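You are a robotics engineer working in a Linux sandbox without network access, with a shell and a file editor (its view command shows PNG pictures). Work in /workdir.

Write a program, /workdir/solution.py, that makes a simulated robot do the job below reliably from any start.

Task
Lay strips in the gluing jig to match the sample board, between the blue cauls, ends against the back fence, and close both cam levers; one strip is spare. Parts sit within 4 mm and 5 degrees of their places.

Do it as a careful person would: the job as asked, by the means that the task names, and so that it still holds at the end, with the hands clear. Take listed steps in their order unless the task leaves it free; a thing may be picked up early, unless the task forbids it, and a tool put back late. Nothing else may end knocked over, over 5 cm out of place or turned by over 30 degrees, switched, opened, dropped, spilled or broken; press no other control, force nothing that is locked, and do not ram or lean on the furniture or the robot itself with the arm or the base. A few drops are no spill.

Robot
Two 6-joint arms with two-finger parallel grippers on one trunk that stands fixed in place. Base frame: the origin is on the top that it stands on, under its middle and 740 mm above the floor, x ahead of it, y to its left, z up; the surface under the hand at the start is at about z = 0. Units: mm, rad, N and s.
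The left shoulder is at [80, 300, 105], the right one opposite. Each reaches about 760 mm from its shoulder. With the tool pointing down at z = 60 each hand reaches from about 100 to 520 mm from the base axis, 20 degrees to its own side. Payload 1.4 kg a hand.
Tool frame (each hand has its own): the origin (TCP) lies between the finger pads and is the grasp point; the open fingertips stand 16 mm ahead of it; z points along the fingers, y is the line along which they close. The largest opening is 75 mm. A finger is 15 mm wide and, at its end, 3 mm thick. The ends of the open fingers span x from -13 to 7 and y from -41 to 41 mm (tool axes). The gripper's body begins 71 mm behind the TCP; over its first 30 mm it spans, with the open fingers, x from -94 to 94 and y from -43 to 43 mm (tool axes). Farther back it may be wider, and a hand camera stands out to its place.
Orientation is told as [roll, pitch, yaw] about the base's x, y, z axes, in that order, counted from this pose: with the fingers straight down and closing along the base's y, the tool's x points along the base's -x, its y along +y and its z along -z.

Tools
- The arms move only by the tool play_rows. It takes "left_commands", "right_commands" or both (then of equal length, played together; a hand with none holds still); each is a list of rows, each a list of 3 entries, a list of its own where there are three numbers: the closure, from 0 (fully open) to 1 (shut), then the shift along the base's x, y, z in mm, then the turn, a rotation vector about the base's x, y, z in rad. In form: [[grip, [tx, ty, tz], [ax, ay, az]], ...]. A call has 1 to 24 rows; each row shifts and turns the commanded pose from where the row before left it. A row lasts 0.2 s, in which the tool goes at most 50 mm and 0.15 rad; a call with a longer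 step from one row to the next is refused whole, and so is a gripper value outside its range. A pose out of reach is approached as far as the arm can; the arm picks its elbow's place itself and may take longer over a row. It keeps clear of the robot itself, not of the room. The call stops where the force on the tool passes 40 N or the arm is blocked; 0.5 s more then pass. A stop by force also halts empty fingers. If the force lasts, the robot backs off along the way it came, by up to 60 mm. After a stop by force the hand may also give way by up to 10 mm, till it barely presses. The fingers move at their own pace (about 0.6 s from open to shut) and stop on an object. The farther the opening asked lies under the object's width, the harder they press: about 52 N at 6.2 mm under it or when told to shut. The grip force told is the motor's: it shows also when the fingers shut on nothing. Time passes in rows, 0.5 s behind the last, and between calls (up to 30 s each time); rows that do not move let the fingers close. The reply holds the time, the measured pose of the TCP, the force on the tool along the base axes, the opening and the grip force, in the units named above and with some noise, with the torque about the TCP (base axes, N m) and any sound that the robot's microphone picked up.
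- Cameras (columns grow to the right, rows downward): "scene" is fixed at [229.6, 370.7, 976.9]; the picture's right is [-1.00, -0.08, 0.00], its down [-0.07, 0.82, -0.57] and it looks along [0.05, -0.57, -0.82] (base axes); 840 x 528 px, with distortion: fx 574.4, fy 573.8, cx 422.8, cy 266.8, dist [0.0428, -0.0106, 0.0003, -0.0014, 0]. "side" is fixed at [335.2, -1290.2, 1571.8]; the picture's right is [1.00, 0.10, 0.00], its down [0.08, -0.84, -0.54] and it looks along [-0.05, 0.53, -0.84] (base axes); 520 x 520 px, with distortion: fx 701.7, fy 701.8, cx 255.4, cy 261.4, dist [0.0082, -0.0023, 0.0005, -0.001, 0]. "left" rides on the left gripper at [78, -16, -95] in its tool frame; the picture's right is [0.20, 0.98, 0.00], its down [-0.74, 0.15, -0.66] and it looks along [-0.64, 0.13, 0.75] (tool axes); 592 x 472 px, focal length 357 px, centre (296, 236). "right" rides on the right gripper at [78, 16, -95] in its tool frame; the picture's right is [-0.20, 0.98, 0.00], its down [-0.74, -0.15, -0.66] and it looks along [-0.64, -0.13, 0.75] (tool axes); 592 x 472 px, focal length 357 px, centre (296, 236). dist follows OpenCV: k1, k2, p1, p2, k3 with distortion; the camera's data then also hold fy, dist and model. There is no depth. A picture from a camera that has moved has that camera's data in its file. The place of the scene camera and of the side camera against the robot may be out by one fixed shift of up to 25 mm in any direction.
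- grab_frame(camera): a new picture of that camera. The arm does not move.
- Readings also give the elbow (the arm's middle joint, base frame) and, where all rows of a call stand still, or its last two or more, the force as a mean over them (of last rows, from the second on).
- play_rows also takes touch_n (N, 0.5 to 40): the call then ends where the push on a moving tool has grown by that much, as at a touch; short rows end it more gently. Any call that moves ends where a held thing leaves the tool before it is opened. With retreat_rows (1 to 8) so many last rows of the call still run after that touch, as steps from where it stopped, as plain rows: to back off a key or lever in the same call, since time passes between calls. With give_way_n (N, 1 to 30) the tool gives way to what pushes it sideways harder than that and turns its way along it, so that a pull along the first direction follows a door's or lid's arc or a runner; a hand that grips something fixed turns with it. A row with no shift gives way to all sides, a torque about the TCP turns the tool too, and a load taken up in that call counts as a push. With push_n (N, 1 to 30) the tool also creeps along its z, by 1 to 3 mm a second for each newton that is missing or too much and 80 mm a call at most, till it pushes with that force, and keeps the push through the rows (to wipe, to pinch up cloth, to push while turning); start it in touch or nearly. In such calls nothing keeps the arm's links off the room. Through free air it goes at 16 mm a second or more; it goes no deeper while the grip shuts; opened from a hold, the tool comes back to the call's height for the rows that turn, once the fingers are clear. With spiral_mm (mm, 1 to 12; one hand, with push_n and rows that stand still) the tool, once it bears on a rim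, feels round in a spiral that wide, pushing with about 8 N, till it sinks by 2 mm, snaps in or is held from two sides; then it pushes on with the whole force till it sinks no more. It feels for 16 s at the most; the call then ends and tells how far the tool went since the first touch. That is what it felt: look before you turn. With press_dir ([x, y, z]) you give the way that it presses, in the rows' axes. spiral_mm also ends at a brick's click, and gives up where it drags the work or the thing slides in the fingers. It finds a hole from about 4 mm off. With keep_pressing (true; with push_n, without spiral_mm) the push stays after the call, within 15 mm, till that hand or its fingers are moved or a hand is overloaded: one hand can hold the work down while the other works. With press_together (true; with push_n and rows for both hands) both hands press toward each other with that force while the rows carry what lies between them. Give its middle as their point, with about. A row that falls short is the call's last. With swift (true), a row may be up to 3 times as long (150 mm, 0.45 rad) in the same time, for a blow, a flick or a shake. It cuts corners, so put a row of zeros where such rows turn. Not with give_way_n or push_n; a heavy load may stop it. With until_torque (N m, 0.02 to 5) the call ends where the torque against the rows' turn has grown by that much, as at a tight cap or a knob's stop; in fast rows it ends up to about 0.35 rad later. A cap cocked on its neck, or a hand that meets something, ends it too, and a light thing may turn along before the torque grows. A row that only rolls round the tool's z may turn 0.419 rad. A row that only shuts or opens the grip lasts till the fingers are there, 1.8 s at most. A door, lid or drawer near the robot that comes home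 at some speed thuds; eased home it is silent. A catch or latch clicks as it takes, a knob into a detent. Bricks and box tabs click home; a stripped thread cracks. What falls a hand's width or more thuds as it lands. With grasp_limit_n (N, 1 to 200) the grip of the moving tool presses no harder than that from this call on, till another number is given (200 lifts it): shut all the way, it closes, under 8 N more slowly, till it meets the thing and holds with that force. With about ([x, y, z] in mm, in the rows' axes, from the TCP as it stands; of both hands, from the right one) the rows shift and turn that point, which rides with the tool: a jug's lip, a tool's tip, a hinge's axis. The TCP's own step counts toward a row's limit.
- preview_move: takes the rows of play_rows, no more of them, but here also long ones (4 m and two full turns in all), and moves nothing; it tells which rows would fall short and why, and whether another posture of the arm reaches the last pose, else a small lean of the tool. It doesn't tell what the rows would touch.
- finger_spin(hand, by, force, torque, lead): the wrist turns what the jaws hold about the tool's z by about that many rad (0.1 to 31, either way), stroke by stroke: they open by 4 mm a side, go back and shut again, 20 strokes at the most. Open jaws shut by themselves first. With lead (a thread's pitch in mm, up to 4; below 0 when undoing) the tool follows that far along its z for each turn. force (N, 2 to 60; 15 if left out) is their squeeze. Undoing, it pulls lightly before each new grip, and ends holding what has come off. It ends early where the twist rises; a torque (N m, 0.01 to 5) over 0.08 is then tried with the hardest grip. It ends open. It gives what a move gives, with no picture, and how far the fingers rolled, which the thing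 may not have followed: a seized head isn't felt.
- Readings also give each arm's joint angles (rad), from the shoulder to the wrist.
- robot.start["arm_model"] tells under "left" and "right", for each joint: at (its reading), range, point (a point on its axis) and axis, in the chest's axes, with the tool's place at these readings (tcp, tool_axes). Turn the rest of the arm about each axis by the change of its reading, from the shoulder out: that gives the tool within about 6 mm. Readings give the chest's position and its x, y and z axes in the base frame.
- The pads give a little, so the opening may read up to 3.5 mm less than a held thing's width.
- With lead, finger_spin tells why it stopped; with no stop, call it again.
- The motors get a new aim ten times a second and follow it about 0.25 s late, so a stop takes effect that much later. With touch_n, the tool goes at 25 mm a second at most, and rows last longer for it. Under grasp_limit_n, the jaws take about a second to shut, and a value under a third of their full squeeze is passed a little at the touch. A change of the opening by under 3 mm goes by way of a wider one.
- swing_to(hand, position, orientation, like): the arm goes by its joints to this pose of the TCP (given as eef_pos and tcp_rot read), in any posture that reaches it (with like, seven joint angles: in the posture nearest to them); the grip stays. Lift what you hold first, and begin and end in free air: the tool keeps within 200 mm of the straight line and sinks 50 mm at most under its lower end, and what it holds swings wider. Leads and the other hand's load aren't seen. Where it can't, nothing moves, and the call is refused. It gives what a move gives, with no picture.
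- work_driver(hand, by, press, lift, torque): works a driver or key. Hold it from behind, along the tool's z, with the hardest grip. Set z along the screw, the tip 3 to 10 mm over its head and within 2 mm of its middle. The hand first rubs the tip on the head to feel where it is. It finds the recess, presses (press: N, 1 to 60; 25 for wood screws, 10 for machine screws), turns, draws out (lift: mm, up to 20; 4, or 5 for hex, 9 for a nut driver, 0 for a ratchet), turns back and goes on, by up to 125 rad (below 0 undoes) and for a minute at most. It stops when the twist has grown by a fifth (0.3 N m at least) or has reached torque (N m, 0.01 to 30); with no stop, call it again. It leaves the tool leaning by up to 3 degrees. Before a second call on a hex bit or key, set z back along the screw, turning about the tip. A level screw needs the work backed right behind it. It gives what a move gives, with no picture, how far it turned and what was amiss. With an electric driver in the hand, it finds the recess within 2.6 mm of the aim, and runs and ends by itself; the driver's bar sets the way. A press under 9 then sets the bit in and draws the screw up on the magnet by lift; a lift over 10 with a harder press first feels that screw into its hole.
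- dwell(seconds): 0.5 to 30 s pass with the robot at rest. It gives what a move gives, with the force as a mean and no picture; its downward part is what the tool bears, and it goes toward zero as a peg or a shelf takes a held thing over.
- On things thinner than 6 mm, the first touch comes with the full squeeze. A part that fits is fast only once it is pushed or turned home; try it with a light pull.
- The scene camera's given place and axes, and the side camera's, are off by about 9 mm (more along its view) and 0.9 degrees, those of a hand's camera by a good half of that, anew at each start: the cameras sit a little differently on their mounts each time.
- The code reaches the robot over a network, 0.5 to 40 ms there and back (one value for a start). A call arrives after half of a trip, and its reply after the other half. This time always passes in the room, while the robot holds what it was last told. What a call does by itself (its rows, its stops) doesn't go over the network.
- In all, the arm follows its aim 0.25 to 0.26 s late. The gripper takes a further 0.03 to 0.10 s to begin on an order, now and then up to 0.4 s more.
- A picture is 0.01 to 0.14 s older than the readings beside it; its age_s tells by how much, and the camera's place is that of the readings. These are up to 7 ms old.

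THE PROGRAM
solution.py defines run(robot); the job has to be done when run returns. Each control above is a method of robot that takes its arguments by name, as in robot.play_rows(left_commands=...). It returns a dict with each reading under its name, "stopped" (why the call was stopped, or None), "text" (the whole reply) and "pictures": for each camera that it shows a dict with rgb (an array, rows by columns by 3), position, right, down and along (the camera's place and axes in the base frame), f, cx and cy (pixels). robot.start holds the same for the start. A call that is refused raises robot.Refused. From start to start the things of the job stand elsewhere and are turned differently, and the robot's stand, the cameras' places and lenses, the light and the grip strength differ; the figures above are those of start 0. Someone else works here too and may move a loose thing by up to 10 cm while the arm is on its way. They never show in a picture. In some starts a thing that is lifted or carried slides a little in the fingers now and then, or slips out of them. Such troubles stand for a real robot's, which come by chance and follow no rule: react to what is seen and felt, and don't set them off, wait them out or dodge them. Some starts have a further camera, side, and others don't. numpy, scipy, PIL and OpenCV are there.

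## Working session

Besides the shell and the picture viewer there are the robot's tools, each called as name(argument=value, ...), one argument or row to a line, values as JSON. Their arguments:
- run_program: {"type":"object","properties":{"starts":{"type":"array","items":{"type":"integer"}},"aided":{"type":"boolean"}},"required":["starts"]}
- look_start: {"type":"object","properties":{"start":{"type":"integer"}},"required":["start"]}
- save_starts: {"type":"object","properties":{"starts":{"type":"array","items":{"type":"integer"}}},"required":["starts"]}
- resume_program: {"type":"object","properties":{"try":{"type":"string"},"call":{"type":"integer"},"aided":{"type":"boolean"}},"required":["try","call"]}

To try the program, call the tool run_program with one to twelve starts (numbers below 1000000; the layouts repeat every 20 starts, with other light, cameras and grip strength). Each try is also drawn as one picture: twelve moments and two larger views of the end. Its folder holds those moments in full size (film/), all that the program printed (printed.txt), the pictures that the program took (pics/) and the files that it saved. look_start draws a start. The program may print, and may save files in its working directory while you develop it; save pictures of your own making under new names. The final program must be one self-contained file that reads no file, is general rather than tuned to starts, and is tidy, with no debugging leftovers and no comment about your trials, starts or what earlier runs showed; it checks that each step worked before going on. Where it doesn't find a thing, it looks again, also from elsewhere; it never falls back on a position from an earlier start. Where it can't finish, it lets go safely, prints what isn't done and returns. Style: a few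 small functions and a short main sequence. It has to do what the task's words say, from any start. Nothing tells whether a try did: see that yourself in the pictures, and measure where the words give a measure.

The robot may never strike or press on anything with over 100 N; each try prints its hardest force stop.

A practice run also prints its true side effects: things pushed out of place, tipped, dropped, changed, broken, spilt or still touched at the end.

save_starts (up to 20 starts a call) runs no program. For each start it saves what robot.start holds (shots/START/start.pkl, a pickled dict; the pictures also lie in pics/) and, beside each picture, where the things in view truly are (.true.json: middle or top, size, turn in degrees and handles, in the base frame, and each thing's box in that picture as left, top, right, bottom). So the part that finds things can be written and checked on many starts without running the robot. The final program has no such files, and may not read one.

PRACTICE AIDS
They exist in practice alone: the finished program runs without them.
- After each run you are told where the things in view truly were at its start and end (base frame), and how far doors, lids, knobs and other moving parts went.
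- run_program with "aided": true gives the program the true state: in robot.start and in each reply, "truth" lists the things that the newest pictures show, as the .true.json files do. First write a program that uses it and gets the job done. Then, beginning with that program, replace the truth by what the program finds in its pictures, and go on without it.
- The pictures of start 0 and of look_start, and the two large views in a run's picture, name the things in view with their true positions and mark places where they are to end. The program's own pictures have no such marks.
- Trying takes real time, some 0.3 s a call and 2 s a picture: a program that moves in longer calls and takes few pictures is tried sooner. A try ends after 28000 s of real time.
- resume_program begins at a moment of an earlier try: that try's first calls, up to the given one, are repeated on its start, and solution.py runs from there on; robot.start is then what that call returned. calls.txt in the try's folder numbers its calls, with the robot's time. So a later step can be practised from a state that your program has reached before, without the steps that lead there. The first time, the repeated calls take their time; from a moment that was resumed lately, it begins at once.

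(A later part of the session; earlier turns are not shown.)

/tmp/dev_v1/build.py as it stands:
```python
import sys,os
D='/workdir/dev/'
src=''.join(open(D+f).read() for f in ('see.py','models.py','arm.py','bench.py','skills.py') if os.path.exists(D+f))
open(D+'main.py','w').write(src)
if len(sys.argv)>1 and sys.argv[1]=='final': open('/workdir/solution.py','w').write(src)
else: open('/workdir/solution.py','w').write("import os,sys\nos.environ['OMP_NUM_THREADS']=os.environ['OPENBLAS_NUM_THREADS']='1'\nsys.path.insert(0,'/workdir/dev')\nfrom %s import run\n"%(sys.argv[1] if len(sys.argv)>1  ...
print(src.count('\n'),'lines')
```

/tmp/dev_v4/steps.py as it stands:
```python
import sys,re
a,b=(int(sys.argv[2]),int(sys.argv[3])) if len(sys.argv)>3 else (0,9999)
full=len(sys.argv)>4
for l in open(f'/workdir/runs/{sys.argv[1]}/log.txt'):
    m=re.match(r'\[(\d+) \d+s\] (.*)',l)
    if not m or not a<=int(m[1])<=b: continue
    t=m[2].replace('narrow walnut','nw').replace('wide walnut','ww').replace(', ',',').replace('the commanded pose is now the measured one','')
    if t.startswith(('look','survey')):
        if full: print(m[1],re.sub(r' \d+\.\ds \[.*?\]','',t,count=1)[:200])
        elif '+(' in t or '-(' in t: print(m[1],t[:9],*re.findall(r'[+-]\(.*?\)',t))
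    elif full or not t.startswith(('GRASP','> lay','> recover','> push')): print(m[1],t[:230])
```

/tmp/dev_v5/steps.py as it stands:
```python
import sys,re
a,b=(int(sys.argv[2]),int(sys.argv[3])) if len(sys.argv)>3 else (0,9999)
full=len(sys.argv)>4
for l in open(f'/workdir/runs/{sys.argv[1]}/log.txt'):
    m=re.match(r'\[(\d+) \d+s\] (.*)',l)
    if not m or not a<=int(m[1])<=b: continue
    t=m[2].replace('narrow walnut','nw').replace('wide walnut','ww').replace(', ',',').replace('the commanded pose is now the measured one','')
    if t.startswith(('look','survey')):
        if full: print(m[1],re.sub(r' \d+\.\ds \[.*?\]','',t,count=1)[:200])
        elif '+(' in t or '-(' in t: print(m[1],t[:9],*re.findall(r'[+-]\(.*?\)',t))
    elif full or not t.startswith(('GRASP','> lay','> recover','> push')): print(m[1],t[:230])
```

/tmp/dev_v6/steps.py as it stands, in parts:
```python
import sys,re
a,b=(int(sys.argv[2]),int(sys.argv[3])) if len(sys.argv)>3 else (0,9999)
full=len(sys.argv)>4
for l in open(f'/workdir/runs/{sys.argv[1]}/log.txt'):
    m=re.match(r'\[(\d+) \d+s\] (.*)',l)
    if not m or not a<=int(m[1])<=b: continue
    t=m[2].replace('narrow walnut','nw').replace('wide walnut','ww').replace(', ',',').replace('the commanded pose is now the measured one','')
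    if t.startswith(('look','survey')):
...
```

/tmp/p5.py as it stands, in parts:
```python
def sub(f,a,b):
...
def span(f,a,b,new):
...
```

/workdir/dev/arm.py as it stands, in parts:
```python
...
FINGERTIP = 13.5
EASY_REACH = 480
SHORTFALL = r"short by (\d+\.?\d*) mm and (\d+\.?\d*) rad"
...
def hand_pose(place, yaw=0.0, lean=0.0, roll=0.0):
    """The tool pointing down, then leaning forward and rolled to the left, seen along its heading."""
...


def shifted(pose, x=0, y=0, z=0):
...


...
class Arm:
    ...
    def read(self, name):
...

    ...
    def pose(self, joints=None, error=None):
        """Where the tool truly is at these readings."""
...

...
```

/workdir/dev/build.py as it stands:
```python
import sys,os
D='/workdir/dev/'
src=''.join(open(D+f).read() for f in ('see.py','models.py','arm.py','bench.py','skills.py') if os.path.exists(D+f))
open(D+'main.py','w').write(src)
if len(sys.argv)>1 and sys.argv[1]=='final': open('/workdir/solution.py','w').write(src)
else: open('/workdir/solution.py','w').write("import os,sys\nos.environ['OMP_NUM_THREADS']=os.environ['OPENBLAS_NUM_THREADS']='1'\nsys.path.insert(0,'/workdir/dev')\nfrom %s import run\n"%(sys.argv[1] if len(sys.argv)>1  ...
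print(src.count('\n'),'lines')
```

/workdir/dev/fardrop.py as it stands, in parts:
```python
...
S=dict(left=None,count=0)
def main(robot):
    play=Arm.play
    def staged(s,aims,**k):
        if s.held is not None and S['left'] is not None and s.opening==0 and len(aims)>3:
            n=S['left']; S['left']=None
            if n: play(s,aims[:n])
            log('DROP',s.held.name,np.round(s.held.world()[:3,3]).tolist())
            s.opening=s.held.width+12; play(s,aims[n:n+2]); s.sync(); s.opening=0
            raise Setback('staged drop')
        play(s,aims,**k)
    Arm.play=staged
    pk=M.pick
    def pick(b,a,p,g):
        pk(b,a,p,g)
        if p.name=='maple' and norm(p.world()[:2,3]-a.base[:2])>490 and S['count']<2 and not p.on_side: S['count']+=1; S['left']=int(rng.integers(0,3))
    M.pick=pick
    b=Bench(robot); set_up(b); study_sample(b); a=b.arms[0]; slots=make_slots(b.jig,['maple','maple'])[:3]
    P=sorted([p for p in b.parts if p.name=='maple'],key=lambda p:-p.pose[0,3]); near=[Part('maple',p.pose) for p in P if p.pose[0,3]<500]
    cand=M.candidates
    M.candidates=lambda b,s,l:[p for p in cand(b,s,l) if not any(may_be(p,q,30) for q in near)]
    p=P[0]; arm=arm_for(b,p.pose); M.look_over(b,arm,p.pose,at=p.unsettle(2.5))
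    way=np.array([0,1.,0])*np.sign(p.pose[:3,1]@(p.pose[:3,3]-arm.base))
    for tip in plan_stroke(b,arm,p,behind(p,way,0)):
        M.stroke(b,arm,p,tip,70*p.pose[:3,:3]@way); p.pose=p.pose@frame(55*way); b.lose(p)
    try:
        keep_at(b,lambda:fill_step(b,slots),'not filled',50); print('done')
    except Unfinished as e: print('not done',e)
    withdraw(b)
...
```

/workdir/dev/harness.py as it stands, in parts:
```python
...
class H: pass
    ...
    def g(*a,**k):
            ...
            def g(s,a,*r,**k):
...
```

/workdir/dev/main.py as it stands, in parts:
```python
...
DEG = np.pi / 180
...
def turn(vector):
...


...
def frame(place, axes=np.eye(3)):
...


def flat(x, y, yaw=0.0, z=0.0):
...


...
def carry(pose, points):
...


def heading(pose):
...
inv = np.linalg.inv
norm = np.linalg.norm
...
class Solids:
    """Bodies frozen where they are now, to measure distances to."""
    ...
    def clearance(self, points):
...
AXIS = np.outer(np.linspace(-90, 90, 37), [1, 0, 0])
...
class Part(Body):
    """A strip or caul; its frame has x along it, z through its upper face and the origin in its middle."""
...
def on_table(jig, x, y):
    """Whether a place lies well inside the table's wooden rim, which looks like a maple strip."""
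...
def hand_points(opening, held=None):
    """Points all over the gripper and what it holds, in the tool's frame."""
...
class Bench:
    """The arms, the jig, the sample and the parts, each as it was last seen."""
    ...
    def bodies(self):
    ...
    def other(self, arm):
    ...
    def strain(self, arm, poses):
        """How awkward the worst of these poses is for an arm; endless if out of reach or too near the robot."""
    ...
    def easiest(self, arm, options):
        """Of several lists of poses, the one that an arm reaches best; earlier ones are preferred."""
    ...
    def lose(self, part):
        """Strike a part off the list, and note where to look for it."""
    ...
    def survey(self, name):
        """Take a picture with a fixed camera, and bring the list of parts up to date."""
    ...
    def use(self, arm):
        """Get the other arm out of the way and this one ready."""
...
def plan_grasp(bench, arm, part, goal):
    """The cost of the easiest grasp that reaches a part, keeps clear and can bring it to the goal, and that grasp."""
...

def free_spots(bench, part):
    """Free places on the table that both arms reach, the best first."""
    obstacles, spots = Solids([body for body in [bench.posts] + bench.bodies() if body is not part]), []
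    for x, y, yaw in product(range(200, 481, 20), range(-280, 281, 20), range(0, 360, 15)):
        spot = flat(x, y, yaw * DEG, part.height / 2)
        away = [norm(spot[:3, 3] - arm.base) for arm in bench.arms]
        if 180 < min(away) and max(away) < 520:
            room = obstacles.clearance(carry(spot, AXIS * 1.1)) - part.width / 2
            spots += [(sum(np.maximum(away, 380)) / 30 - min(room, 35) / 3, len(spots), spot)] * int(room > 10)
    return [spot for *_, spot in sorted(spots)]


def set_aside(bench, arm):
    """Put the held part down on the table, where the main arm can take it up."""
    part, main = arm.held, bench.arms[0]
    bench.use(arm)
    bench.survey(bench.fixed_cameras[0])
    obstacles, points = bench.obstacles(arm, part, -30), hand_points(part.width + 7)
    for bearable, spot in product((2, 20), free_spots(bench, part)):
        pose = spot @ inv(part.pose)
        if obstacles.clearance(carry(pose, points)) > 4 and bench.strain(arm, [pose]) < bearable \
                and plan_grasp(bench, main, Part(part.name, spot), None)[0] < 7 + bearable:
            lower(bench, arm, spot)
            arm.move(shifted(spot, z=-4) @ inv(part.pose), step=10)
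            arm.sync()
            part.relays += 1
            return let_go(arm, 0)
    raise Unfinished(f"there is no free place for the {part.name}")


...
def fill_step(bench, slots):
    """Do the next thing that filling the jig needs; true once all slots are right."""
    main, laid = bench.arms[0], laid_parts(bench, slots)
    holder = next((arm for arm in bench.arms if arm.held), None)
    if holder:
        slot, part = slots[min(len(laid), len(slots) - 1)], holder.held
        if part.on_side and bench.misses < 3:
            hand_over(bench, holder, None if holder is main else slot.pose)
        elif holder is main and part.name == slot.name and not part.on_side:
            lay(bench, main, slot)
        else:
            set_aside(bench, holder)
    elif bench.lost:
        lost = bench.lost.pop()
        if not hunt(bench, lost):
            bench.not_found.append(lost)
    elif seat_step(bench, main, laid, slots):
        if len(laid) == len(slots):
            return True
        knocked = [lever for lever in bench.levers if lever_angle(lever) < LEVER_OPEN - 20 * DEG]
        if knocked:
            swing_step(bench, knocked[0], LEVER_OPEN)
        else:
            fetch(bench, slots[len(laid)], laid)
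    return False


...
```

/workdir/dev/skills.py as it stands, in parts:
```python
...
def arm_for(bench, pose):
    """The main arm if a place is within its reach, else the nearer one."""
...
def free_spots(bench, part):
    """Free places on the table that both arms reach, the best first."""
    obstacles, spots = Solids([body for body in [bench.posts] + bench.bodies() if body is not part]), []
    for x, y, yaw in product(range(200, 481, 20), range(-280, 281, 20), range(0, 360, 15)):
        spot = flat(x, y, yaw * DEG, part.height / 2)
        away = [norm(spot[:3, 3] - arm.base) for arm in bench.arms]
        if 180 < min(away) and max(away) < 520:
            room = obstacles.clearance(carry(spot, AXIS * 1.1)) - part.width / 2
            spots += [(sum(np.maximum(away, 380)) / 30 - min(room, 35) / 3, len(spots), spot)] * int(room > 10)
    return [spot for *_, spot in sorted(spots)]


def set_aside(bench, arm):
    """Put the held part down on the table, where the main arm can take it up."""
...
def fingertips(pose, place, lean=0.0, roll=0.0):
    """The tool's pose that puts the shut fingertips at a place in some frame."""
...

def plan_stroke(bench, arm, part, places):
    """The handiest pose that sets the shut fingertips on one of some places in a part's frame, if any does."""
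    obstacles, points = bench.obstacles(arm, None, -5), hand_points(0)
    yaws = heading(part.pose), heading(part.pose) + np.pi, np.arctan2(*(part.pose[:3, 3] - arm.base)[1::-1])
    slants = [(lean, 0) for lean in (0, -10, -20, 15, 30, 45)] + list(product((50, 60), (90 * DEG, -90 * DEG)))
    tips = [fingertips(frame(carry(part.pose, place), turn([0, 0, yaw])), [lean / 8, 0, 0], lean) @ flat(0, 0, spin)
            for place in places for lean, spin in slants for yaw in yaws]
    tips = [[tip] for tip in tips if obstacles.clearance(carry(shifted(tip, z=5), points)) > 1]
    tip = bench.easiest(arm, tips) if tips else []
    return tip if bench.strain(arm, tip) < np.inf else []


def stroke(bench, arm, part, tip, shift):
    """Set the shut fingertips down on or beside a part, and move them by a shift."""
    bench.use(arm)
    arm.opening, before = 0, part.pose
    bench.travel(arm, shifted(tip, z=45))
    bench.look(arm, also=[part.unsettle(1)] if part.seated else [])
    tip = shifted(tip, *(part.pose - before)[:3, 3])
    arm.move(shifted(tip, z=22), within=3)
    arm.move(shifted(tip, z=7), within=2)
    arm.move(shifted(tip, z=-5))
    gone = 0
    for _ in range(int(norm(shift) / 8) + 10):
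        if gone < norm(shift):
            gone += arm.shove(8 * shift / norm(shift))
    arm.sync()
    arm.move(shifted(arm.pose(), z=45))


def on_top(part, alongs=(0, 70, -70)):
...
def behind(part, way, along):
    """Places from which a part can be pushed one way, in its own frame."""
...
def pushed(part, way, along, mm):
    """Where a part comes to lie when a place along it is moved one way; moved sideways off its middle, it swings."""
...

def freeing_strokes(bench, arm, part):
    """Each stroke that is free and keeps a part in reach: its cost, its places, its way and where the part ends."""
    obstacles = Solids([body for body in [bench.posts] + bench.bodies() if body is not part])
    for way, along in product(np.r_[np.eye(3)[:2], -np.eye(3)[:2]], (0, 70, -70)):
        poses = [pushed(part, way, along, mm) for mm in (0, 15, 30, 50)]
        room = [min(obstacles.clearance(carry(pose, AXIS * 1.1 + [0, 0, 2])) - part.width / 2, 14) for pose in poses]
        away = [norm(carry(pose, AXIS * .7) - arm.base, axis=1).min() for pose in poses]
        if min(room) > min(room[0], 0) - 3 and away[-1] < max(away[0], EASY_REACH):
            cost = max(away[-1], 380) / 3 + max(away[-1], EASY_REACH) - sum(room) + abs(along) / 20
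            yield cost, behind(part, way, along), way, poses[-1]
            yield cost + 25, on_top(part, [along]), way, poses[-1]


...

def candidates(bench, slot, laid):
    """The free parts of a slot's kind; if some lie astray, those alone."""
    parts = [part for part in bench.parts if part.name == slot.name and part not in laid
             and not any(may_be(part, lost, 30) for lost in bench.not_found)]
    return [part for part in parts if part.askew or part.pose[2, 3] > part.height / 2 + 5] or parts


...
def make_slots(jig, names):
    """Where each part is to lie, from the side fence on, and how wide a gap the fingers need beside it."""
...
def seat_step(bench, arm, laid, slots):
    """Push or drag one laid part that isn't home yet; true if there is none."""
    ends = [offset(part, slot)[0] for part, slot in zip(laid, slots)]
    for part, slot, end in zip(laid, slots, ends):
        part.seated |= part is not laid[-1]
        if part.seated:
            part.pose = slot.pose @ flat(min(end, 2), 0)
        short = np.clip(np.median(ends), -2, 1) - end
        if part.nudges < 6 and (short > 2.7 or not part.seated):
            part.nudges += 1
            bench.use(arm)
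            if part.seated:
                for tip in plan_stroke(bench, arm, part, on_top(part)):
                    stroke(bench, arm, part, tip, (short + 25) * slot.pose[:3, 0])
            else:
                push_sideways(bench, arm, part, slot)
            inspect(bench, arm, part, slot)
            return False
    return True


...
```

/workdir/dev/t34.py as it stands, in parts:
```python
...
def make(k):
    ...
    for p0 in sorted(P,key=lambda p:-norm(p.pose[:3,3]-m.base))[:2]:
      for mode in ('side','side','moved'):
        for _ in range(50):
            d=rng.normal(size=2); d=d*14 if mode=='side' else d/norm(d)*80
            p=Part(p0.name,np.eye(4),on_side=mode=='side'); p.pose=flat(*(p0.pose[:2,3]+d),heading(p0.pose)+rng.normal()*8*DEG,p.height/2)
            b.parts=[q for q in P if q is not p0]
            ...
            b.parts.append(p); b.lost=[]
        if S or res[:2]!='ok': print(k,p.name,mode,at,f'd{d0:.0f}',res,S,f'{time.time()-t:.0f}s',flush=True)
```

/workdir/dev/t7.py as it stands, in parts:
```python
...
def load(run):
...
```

```bash
cd /workdir/dev; cat > moved.py <<'EOF'
import pickle,sys
L=pickle.load(open(f'/workdir/runs/{sys.argv[1]}/log.pkl','rb')); S=[]
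for i,(n,k,r) in enumerate(L):
    for t in r.get('truth') or []:
        if 'sample' in t['name'] and (not S or S[-1][1]!=t['centre']): S.append((i+1,t['centre'],t['tilt']))
print(sys.argv[1],'sample',S[:12])
EOF
for s in 116 103 119 100 106 113; do python3 moved.py 039_start$s; done; python3 steps.py 039_start113 | cut -c1-170; for s in 116 119 100 106; do echo == $s; python3 steps.py 039_start$s | grep "stroke\|pick\|DROP\|hand_over\|aside" | cut -c1-150; done
```

```text
039_start116 sample [(5, [653.0, 295.0, 125.0], 65)]
039_start103 sample [(5, [653.0, -155.0, 125.0], 65)]
039_start119 sample [(5, [653.0, 295.0, 125.0], 65)]
039_start100 sample [(5, [653.0, -255.0, 125.0], 65)]
039_start106 sample [(5, [653.0, 295.0, 125.0], 65)]
039_start113 sample [(5, [653.0, -205.0, 125.0], 65), (318, [652.0, -206.0, 125.0], 64), (319, [650.0, -209.0, 124.0], 63), (320, [650.0, -212.0, 124.0], 63), (321, [650.0, -213.0, 124.0], 63), (322, [650.0, -211.0, 124.0], 63), (323, [516.0, -228.0, 48.0], 173)]
12 survey o0 +(padauk [371,-580,11] 89) +(padauk [448,50,11] 91) +(ww [276,-586,11] 85) +(nw [333,-576,11] 91) +(maple [537,-524,11] 56) +(ww [401,61,11] 89) +(maple [119
16 SAMPLE 126 True
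25 > stroke left maple [589,29,11] 71[ 66. -23.   0.] at [-1. 17.  1.] z -0.87
49 > hunt 
51 STRAY 1.5s maple [663,8,11] 81  [0.0,0.0,1.0] seen 1 | *maple[2.0,-2.7,-0.0,-1.0]
53 STRAY 3.0s maple [660,8,11] 82  [0.0,0.0,1.0] seen 2 | *maple[1.3,0.6,-0.0,0.1]
53 > pick right caul [276,113,20] 92
88 > pick right maple [533,-521,11] 57
99 DROP maple [536.0,-527.0,71.0]
101 PRINT setback: staged drop
103 > hunt 
105 STRAY 1.1s maple [616,-582,8] 57 side [-0.0,-0.0,1.0] seen 1 | *maple[-1.0,-0.6,0.0,0.8] tilt90/90
107 STRAY 2.8s maple [617,-579,8] 57 side [-0.0,-0.0,1.0] seen 2 | *maple[2.1,0.0,0.0,1.0] tilt90/90
107 > work_free 
107 > stroke left maple [657,6,11] 82[-61.   9.   0.] at [ -2. -27.   1.] z -0.64
129 > hunt 
131 STRAY 1.7s maple [603,21,11] 78  [0.0,0.0,1.0] seen 1 | *maple[0.0,-0.4,0.0,0.2]; maple[2.1,0.0,0.0,1.0] tilt90/90
133 STRAY 3.8s maple [601,23,11] 78  [0.0,0.0,1.0] seen 2 | *maple[1.7,2.4,0.0,0.2]; maple[2.1,0.0,0.0,1.0] tilt90/90
133 > pick right maple [601,23,11] 78
153 DROP maple [583.0,15.0,56.0]
155 PRINT setback: staged drop
157 > hunt 
160 STRAY 1.6s maple [653,5,8] 76 side [-0.0,-0.0,1.0] seen 0 | *maple[10.1,-0.8,0.0,-0.1] tilt90/90; maple[2.1,0.0,0.0,1.0] tilt90/90
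162 STRAY 2.8s maple [649,-2,8] 76 side [0.0,-0.0,1.0] seen 1 | *maple[2.3,1.5,0.0,0.3] tilt90/90; maple[2.0,0.0,0.0,1.0] tilt90/90
164 STRAY 3.1s maple [653,-3,8] 76 side [-0.0,-0.0,1.0] seen 2 | *maple[2.0,-2.2,0.0,-0.3] tilt90/90; maple[2.0,0.0,0.0,1.0] tilt90/90
164 > work_free 
164 > stroke right maple [617,-579,8] 57[-52.  34.  -0.] at [  1. -30.   4.] z -0.71
191 > hunt 
193 STRAY 1.7s maple [556,-546,8] 49 side [0.0,0.0,1.0] seen 1 | maple[2.0,-2.2,0.0,-0.3] tilt90/90; *maple[-0.5,-0.1,0.0,1.0] tilt90/90
195 STRAY 3.6s maple [556,-547,8] 49 side [0.0,0.0,1.0] seen 2 | maple[2.0,-2.2,0.0,-0.3] tilt90/90; *maple[-1.0,-1.3,0.0,0.9] tilt90/90
195 > pick right maple [556,-547,8] 49
208 > hand_over 
222 > set_aside 
232 > pick right maple [198,159,11] 30
267 > work_free 
267 > stroke right maple [645,-9,8] 76[ 60. -15.   0.] at [74. 19.  4.] z -0.64
290 > hunt 
292 STRAY 1.7s maple [709,-21,8] 51 side [-0.0,-0.0,1.0] seen 1 | *maple[-4.0,9.3,0.0,-0.7] tilt90/90
294 STRAY 3.5s maple [702,-20,11] 50  [0.0,0.0,1.0] seen 0 | *maple[-0.6,3.3,3.0,-2.3] tilt90/0
296 STRAY 4.3s maple [687,-23,189] 89 side [-0.37,-0.0,0.93] seen 0 | 
298 STRAY 4.3s maple [699,-18,8] 53 side [0.0,-0.0,1.0] seen 3 | *maple[-0.6,-0.7,0.0,1.4] tilt90/90
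298 > work_free 
298 > stroke right maple [699,-18,8] 53[ 50. -37.   0.] at [77. 34.  4.] z -0.50
322 > hunt 
327 STRAY 1.2s maple [760,73,11] 42  [0.0,0.0,1.0] seen 0 | 
329 STRAY 1.7s maple [699,-32,188] 56 side [-0.37,0.01,0.93] seen 0 | 
331 STRAY 3.9s maple [673,-35,191] 51  [-0.37,0.01,0.93] seen 0 | 
333 STRAY 3.8s maple [734,-42,8] 49 side [0.0,0.0,1.0] seen 1 | *maple[-3.4,-5.1,-0.0,-86.8] tilt90/90
335 STRAY 4.9s maple [736,-37,8] 50 side [0.0,0.0,1.0] seen 0 | *maple[-1.7,-10.0,0.0,-86.3] tilt90/90
338 survey o0 +(maple [725,-41,11] 50)
348 > hunt 
350 STRAY 1.4s maple [505,-251,49] 2  [0.19,0.1,0.98] seen 0 | maple[2.5,1.7,3.0,-86.1] tilt90/0
356 STRAY 4.2s maple [510,-255,193] 3  [0.36,-0.06,0.93] seen 0 | maple[4.5,2.1,3.0,-86.0] tilt90/0
391 > work_free 
== 116
18 > stroke left maple [621,515,11] 116[63. 31.  0.] at [-1. 15.  1.] z -0.64
43 > pick left caul [208,603,20] 92
77 > stroke left maple [685,551,11] 128[-49. -38.   0.] at [ -2. -27.   1.] z -0.64
104 > pick left maple [630,515,11] 131
125 DROP maple [620.0,518.0,50.0]
133 > stroke left maple [638,531,8] 133[-45. -42.  -0.] at [ -2. -30.   4.] z -0.64
157 > pick left maple [596,491,8] 131
169 > hand_over 
194 > set_aside 
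212 > pick left maple [268,-60,11] 78
247 > pick left maple [429,-115,11] 94
265 DROP maple [428.0,-96.0,57.0]
273 > pick left maple [430,-96,11] 93
== 119
18 > stroke left maple [620,542,11] 98[69. 10.  0.] at [ 1. 16.  1.] z -0.71
42 > pick left caul [292,605,20] 88
76 > pick left maple [600,19,11] 121
88 DROP maple [593.0,29.0,56.0]
96 > pick left maple [608,36,8] 119
111 > hand_over 
137 > set_aside 
147 > pick left maple [218,-83,11] 90
181 > stroke left maple [317,382,23] -0[45. -0.  0.] at [-0.  0. 11.] z -1.00
201 > stroke left maple [678,544,11] 78[-61.  13.   0.] at [  3. -26.   1.] z -0.64
224 > pick left maple [611,549,11] 73
242 DROP maple [605.0,542.0,49.0]
250 > pick left maple [598,544,11] 66
== 100
18 > stroke right maple [607,-563,11] 87[70. -4.  0.] at [-2. 15.  1.] z -0.64
43 > pick right caul [278,15,20] 85
77 > pick right maple [582,-41,11] 82
93 DROP maple [576.0,-44.0,45.0]
101 > pick right maple [578,-47,11] 81
120 DROP maple [565.0,-59.0,57.0]
128 > pick right maple [671,-556,11] 100
165 > pick right maple [590,-63,8] 77
176 > hand_over 
199 > set_aside 
211 > pick right maple [240,40,11] -105
== 106
25 > stroke right maple [630,-30,11] 101[69. 13.  0.] at [ 1. 16.  1.] z -0.71
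56 > pick left caul [253,606,20] 69
88 > pick left maple [544,543,11] 85
99 DROP maple [532.0,534.0,52.0]
107 > pick left maple [530,533,11] 89
118 DROP maple [525.0,528.0,55.0]
126 > pick left maple [515,529,11] 87
230 > stroke right maple [703,-23,11] 83[-61.   8.   0.] at [  4. -41.   1.] z -0.50
255 > pick right maple [666,-18,11] 72
267 > set_aside 
278 > pick left maple [199,-179,11] 120
```

View /workdir/runs/039_start113/film.png

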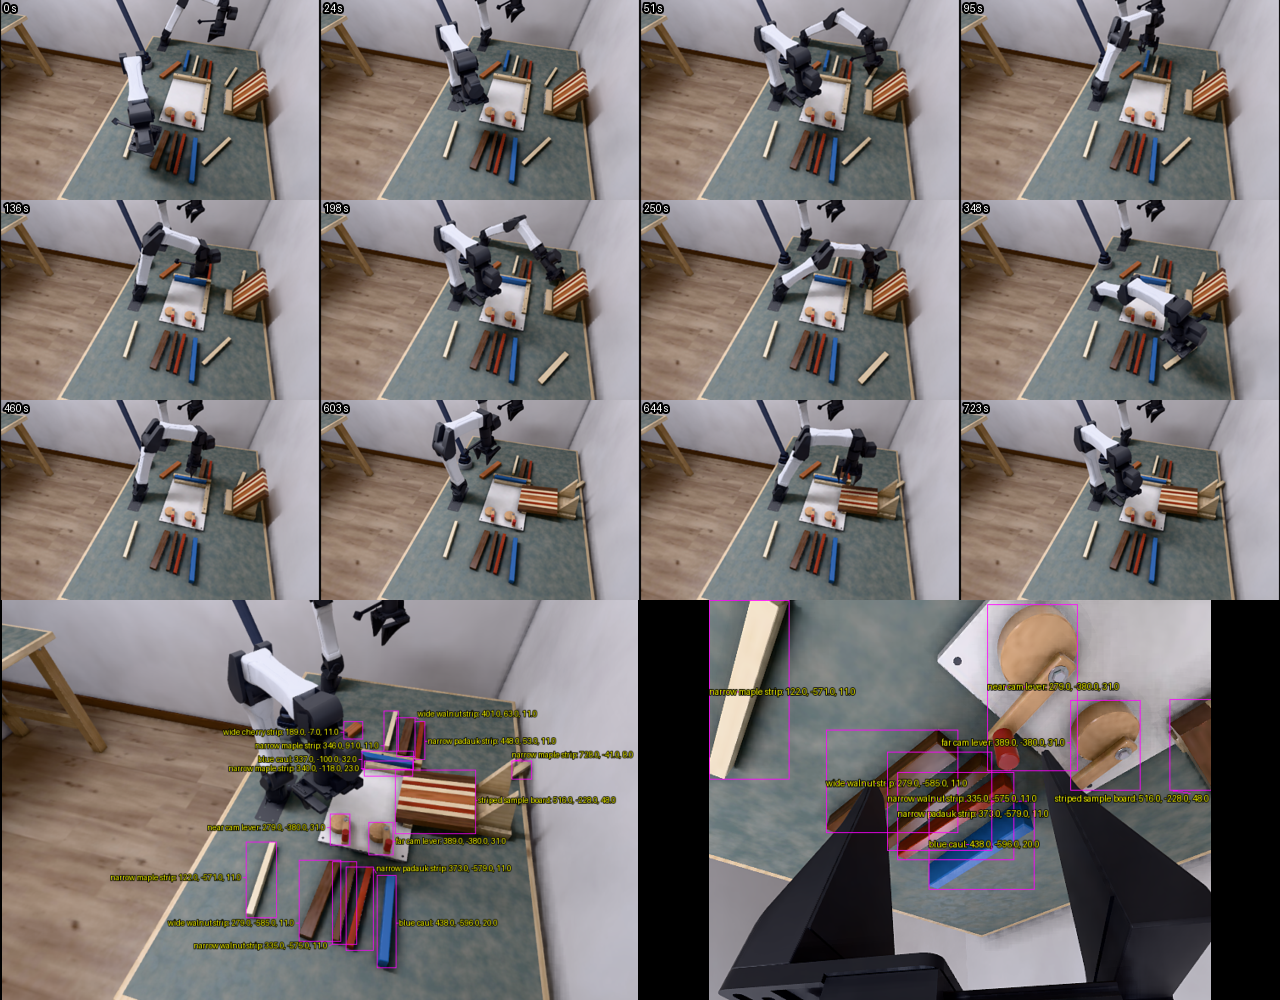

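```bash
cd /workdir/dev; cat > /tmp/wf3.py <<'EOF'
exec(open('/tmp/p5.py').read())
span('skills.py','def plan_stroke(','def stroke(','''SLANTS = [(lean, 0) for lean in (0, -10, -20, 15, 30, 45)] + list(product((50, 60), (90 * DEG, -90 * DEG)))


def plan_stroke(bench, arm, part, places, shift):
    """The handiest pose, if any, from which the shut fingertips make a free stroke from a place in a part's frame."""
    everything, others = (bench.obstacles(arm, but, -5) for but in (None, part))
    board, points = Solids(bench.sample[1:]), hand_points(0)

    def free(tip):
        start = carry(shifted(tip, z=5), points)
        swept = np.vstack([start + share * shift for share in (0, .4, .8, 1.15)])
        return everything.clearance(start) > 1 and board.clearance(swept) > 15 and others.clearance(swept) > 1

    yaws = heading(part.pose), heading(part.pose) + np.pi, np.arctan2(*(part.pose[:3, 3] - arm.base)[1::-1])
    tips = [fingertips(frame(carry(part.pose, place), turn([0, 0, yaw])), [lean / 8, 0, 0], lean) @ flat(0, 0, spin)
            for place in places for lean, spin in SLANTS for yaw in yaws]
    strokes = [[tip, shifted(tip, *shift / 2)] for tip in tips if free(tip)]
    poses = bench.easiest(arm, strokes) if strokes else []
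    return poses[:1] if bench.strain(arm, poses) < np.inf else []


''')
span('skills.py','def freeing_strokes(','def candidates(','''def freeing_strokes(bench, part):
    """Each move that is free and takes a part toward the arms' reach: its cost, places, way and the part's new pose."""
    obstacles = Solids([body for body in [bench.posts] + bench.bodies() if body is not part])
    for way, along in product(np.r_[np.eye(3)[:2], -np.eye(3)[:2]], (0, 70, -70)):
        poses = [pushed(part, way, along, mm) for mm in (0, 15, 30, 50)]
        room = [min(obstacles.clearance(carry(pose, AXIS * 1.1 + [0, 0, 2])) - part.width / 2, 14) for pose in poses]
        away = [min(norm(pose[:3, 3] - arm.base) for arm in bench.arms) for pose in poses]
        if min(room) > min(room[0], 0) - 3 and away[-1] < max(away[0] - 8, EASY_REACH):
            cost = max(away[-1], 400) / 3 + max(away[-1], EASY_REACH) - sum(room) + abs(along) / 20
            yield cost, behind(part, way, along), way, poses[-1]
            yield cost + 25, on_top(part, [along]), way, poses[-1]


def work_free(bench, part):
    """Push or drag a part that can't be grasped to where it has more room or is nearer; true if there is a way."""
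    first, bench.misses = arm_for(bench, part.pose), 0
    plans = sorted(freeing_strokes(bench, part), key=lambda plan: plan[0])
    for (_, places, way, end), arm in product(plans, (first, bench.other(first))):
        shift = 62 * part.pose[:3, :3] @ way * [1, 1, 0]
        for tip in plan_stroke(bench, arm, part, places, shift):
            stroke(bench, arm, part, tip, shift)
            part.pose = end
            bench.lose(part)
            return True
    return False


''')
sub('skills.py','''                for tip in plan_stroke(bench, arm, part, on_top(part)):
                    stroke(bench, arm, part, tip, (short + 25) * slot.pose[:3, 0])
''','''                shift = (short + 25) * slot.pose[:3, 0]
                for tip in plan_stroke(bench, arm, part, on_top(part), shift):
                    stroke(bench, arm, part, tip, shift)
''')
sub('arm.py','EASY_REACH = 480','EASY_REACH = 510')
sub('skills.py','product(range(200, 481, 20), range(-280','product(range(120, 481, 20), range(-280')
sub('skills.py','''            spots += [(sum(np.maximum(away, 380)) / 30 - min(room, 35) / 3, len(spots), spot)] * int(room > 10)
''','''            cost = sum(np.maximum(away, 380)) / 30 - min(room, 35) / 3 + max(200 - x, 0) / 8
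            spots += [(cost, len(spots), spot)] * int(room > 10)
''')
sub('fardrop.py','plan_stroke(b,arm,p,behind(p,way,0))','plan_stroke(b,arm,p,behind(p,way,0),70*p.pose[:3,:3]@way)')
EOF
python3 /tmp/wf3.py; python3 build.py fardrop
cat > t35.py <<'EOF'
"""offline: is there a relay spot on a full table, and can each laid part be dragged?"""
from t34 import *
class Got(Exception): pass
def lower(b,a,g): raise Got(g)
M.lower=lower; Bench.use=lambda *a:0; Bench.survey=lambda *a:0
for k in map(int,sys.argv[1].split(',')):
    b=make(k); out=[]; a=b.arms[1]; t=time.time()
    for name,roll,back in (('maple',30,0),('maple',-20,60),('cherry',0,40)):
        p=Part(name,inv(hand_pose([-back,0,8],0,0,roll*DEG))); p.parent=a.tool; a.held=p
        try: set_aside(b,a)
        except Got as g: out.append(g.args[0][:2,3])
        except Unfinished: out.append('NONE')
    a.held=None; S=make_slots(b.jig,['wide walnut','maple','padauk','maple','cherry','maple','padauk','maple','wide walnut']); dr=''
    for n in range(11):
        b.parts=S[:n+2]; dr+=str(len(plan_stroke(b,b.arms[0],S[n],on_top(S[n]),40*S[n].pose[:3,0])))
    print(k,*out,dr,f'{time.time()-t:.0f}s',flush=True)
EOF
(timeout 560 python3 t35.py 16,0,1,2,3,4,5,6,7,8 > /tmp/a.txt 2>&1 &) ; timeout 560 python3 t35.py 9,10,11,12,13,14,15,17,18,19 > /tmp/b.txt 2>&1; sleep 8; cat /tmp/a.txt /tmp/b.txt
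```

```text
1803 lines
16 [160.  80.] [200. 160.] [140. 120.] 11111111111 8s
0 [200. 160.] [200. 160.] [200. 180.] 11111111111 7s
1 [ 180. -120.] [180. -60.] [180. -60.] 11111111111 7s
2 [ 200. -100.] [200. -80.] NONE 11111111111 7s
3 [ 180. -120.] [ 180. -120.] [ 160. -120.] 11111111111 7s
4 [220. 180.] [200. 100.] [200. 100.] 11111111111 7s
5 [340.  80.] [180. -80.] [180. -80.] 11111111111 7s
6 [ 200. -160.] [ 200. -160.] [ 200. -180.] 11111111111 7s
7 [200. 140.] [200. 180.] [200. 180.] 11111111111 6s
8 [400.  80.] [400.  80.] [400.  80.] 11111111111 5s
9 [240. 180.] [240. 180.] [120. 100.] 11111111111 10s
10 [ 200. -100.] [200. -20.] [180. -80.] 11111111111 7s
11 [460. -20.] [ 120. -100.] [ 140. -100.] 11111111111 7s
12 [ 200. -100.] [200.   0.] [200.   0.] 11111111111 8s
13 [180. 160.] [180. 160.] [160. 120.] 11111111111 7s
14 [180. -60.] [200. -60.] [180. -60.] 11111111111 7s
15 [200. 140.] [200. 160.] [200. 180.] 11111111111 7s
17 [ 200. -140.] [180. -80.] [ 200. -160.] 11111111111 7s
18 [ 200. -160.] [ 220. -180.] [ 200. -180.] 11111111111 7s
19 [220. -60.] [220. -60.] [220. -60.] 11111111111 7s
```

```bash
cd /workdir/dev; python3 - <<'EOF'
s=open('t34.py').read()
s=s.replace("for mode in ('side','side','moved'):","for mode in ('side','out','out','moved'):").replace("d=d*14 if mode=='side' else d/norm(d)*80","u=(p0.pose[:3,3]-arm_for(b,p0.pose).base)[:2]; d=d*14 if mode=='side' else d*14+u/norm(u)*50 if mode=='out' else d/norm(d)*80").replace("on_side=mode=='side'","on_side=mode!='moved'").replace("if S or res[:2]!='ok':","if len(S)>1 or res[:2]!='ok':")
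open('t34.py','w').write(s)
EOF
(timeout 560 python3 t34.py 16,0,1,2,3,4,5,6,7,8 > /tmp/a.txt 2>&1 &) ; timeout 560 python3 t34.py 9,10,11,12,13,14,15,17,18,19 > /tmp/b.txt 2>&1; sleep 15; cat /tmp/a.txt /tmp/b.txt
```

```text
16 maple out [680. 526.] d660 ok 18 [('l', [70, -30, 4], [0, 62], 50), ('l', [-2, -29, 4], [0, 62], 45)] 2s
16 maple out [661. 522.] d641 ok 17 [('l', [69, -30, 4], [0, 62], 50), ('l', [-3, -29, 4], [0, 62], 45)] 3s
0 maple out [ 678. -599.] d686 ok 28 [('r', [-3, -31, 4], [0, 62], 60), ('r', [-2, -30, 4], [0, 62], 50)] 2s
1 maple out [ 662. -460.] d624 ok 13 [('r', [0, -30, 4], [0, 62], 45), ('r', [-1, -30, 4], [0, 62], 50)] 2s
3 maple out [654.  95.] d713 ok 5 [('l', [-2, -30, 4], [0, 62], 50), ('l', [-2, -30, 4], [0, 62], 50)] 2s
3 maple out [673. 106.] d735 ok 6 [('l', [-2, -30, 4], [0, 62], 50), ('l', [-2, -30, 4], [0, 62], 50)] 2s
3 maple out [ 704. -449.] d661 ok 13 [('r', [0, -30, 4], [0, 62], 50), ('r', [0, -30, 4], [0, 62], 45), ('r', [-1, -30, 4], [0, 62], 50)] 3s
6 maple side [662. -37.] d690 ok 14 [('r', [-69, -6, 8], [0, 62], 50), ('r', [-67, -5, 8], [-62, 0], 50)] 7s
6 maple out [670.  -1.] d679 ok 28 [('r', [3, -6, 8], [-62, 0], 50), ('r', [-68, -29, 4], [0, 62], 45)] 11s
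9 maple out [ 612. -552.] d607 ok 14 [('r', [-115, -6, 4], [62, 0], 50), ('r', [-1, -4, 8], [0, 62], 30)] 8s
19 maple out [684. 561.] d676 ok 14 [('l', [1, -30, 4], [0, 62], 50), ('l', [1, -30, 4], [0, 62], 50), ('l', [2, -30, 4], [0, 62], 50)] 3s
19 maple out [649. 570.] d648 ok 15 [('l', [2, -30, 4], [0, 62], 50), ('l', [2, -29, 4], [0, 62], 45)] 2s
```

```bash
cd /workdir/dev; cat > /tmp/wf4.py <<'EOF'
exec(open('/tmp/p5.py').read())
span('skills.py','def free_spots(','    obstacles, points = bench.obstacles(arm, part, -30)','''def free_spots(bench, part, arms):
    """Free places on the table that these arms reach, the best first."""
    obstacles, spots = Solids([body for body in [bench.posts] + bench.bodies() if body is not part]), []
    for x, y, yaw in product(range(120, 481, 20), range(-560, 561, 20), range(0, 360, 15)):
        away = [norm([x, y, 0] - arm.base) for arm in arms]
        if 180 < min(away) and max(away) < 520 and on_table(bench.jig, x, y):
            spot = flat(x, y, yaw * DEG, part.height / 2)
            room = obstacles.clearance(carry(spot, AXIS * 1.1)) - part.width / 2
            cost = sum(np.maximum(away, 380)) / 30 - min(room, 35) / 3 + max(200 - x, 0) / 8
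            spots += [(cost, len(spots), spot)] * int(room > 10)
    return [spot for *_, spot in sorted(spots)]


def set_aside(bench, arm, takers):
    """Put the held part down on the table within the takers' reach, where the first of them can take it up."""
    part = arm.held
    bench.use(arm)
    bench.survey(bench.fixed_cameras[0])
''')
sub('skills.py','''product((2, 20), free_spots(bench, part)):''','''product((2, 20), free_spots(bench, part, takers)):''')
sub('skills.py','''plan_grasp(bench, main, Part(part.name, spot), None)''','''plan_grasp(bench, takers[0], Part(part.name, spot), None)''')
sub('skills.py','''set_aside(bench, holder)''','''set_aside(bench, holder, bench.arms)''')
sub('skills.py','''            set_aside(bench, arm)
''','''            set_aside(bench, arm, [arm])
''')
sub('t35.py',"(('maple',30,0),('maple',-20,60),('cherry',0,40)):","(('maple',30,0),('cherry',0,40)):\n      for a,T in ((b.arms[1],b.arms),(b.arms[1],b.arms[1:]),(b.arms[0],b.arms[:1])):")
sub('t35.py',"set_aside(b,a)","set_aside(b,a,T)")
sub('t35.py',"range(11)","range(0)")
EOF
python3 /tmp/wf4.py; python3 build.py fardrop; awk 'length>120 {print FILENAME":"FNR": "length}' main.py
(timeout 560 python3 t35.py 16,0,1,2,3,4,5,6,7,8 > /tmp/a.txt 2>&1 &) ; timeout 560 python3 t35.py 9,10,11,12,13,14,15,17,18,19 > /tmp/b.txt 2>&1; sleep 12; cat /tmp/a.txt /tmp/b.txt
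```

```text
1803 lines
16 [160.  80.] [ 240. -320.] [260. 560.] [140. 120.] [ 260. -320.] [140.  80.]  5s
0 [200. 160.] [200. 160.] [200. 160.] [200. 180.] [200. 180.] [200. 160.]  5s
1 [ 180. -120.] [240. 220.] [ 200. -520.] [180. -60.] [240. 240.] [ 200. -520.]  5s
2 [ 200. -100.] [200. 420.] [ 220. -560.] NONE [200. 420.] [ 220. -560.]  5s
3 [ 180. -120.] [240. 320.] [ 200. -560.] [ 160. -120.] [240. 340.] [ 200. -540.]  5s
4 [220. 180.] [240. 240.] [ 300. -560.] [200. 100.] [240. 260.] [200. 120.]  6s
5 [340.  80.] [240. 260.] [ 180. -120.] [180. -80.] [240. 260.] [ 180. -120.]  5s
6 [ 200. -160.] [ 200. -180.] [200. 460.] [ 200. -180.] [ 200. -180.] [ 200. -160.]  5s
7 [200. 140.] [240. 260.] [ 460. -300.] [200. 180.] [240. 280.] [ 460. -300.]  5s
8 [400.  80.] [240. 220.] [ 420. -340.] [400.  80.] [260. 260.] [ 420. -340.]  5s
9 [240. 180.] [240. 260.] [ 220. -560.] [120. 100.] [240. 280.] [ 220. -560.]  7s
10 [ 200. -100.] [240. 240.] [ 200. -560.] [180. -80.] [240. 320.] [ 200. -560.]  5s
11 [460. -20.] [240. 280.] [ 460. -300.] [ 140. -100.] [240. 320.] [ 480. -440.]  5s
12 [ 200. -100.] [240. 240.] [ 180. -160.] [200.   0.] [240. 280.] [ 180. -160.]  5s
13 [180. 160.] [240. 260.] [ 200. -520.] [160. 120.] [240. 320.] [ 180. -520.]  5s
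14 [180. -60.] [ 240. -280.] [460. 300.] [180. -60.] [ 240. -280.] [460. 300.]  5s
15 [200. 140.] [240. 280.] [ 460. -300.] [200. 180.] [280. 280.] [ 460. -300.]  6s
17 [ 200. -140.] [ 200. -180.] [ 200. -140.] [ 200. -160.] [ 200. -180.] [ 200. -160.]  5s
18 [ 200. -160.] [ 200. -180.] [180. 160.] [ 200. -180.] [ 240. -320.] [ 200. -160.]  5s
19 [220. -60.] [ 240. -320.] [200. 500.] [220. -60.] [ 240. -320.] [200. 500.]  5s
```

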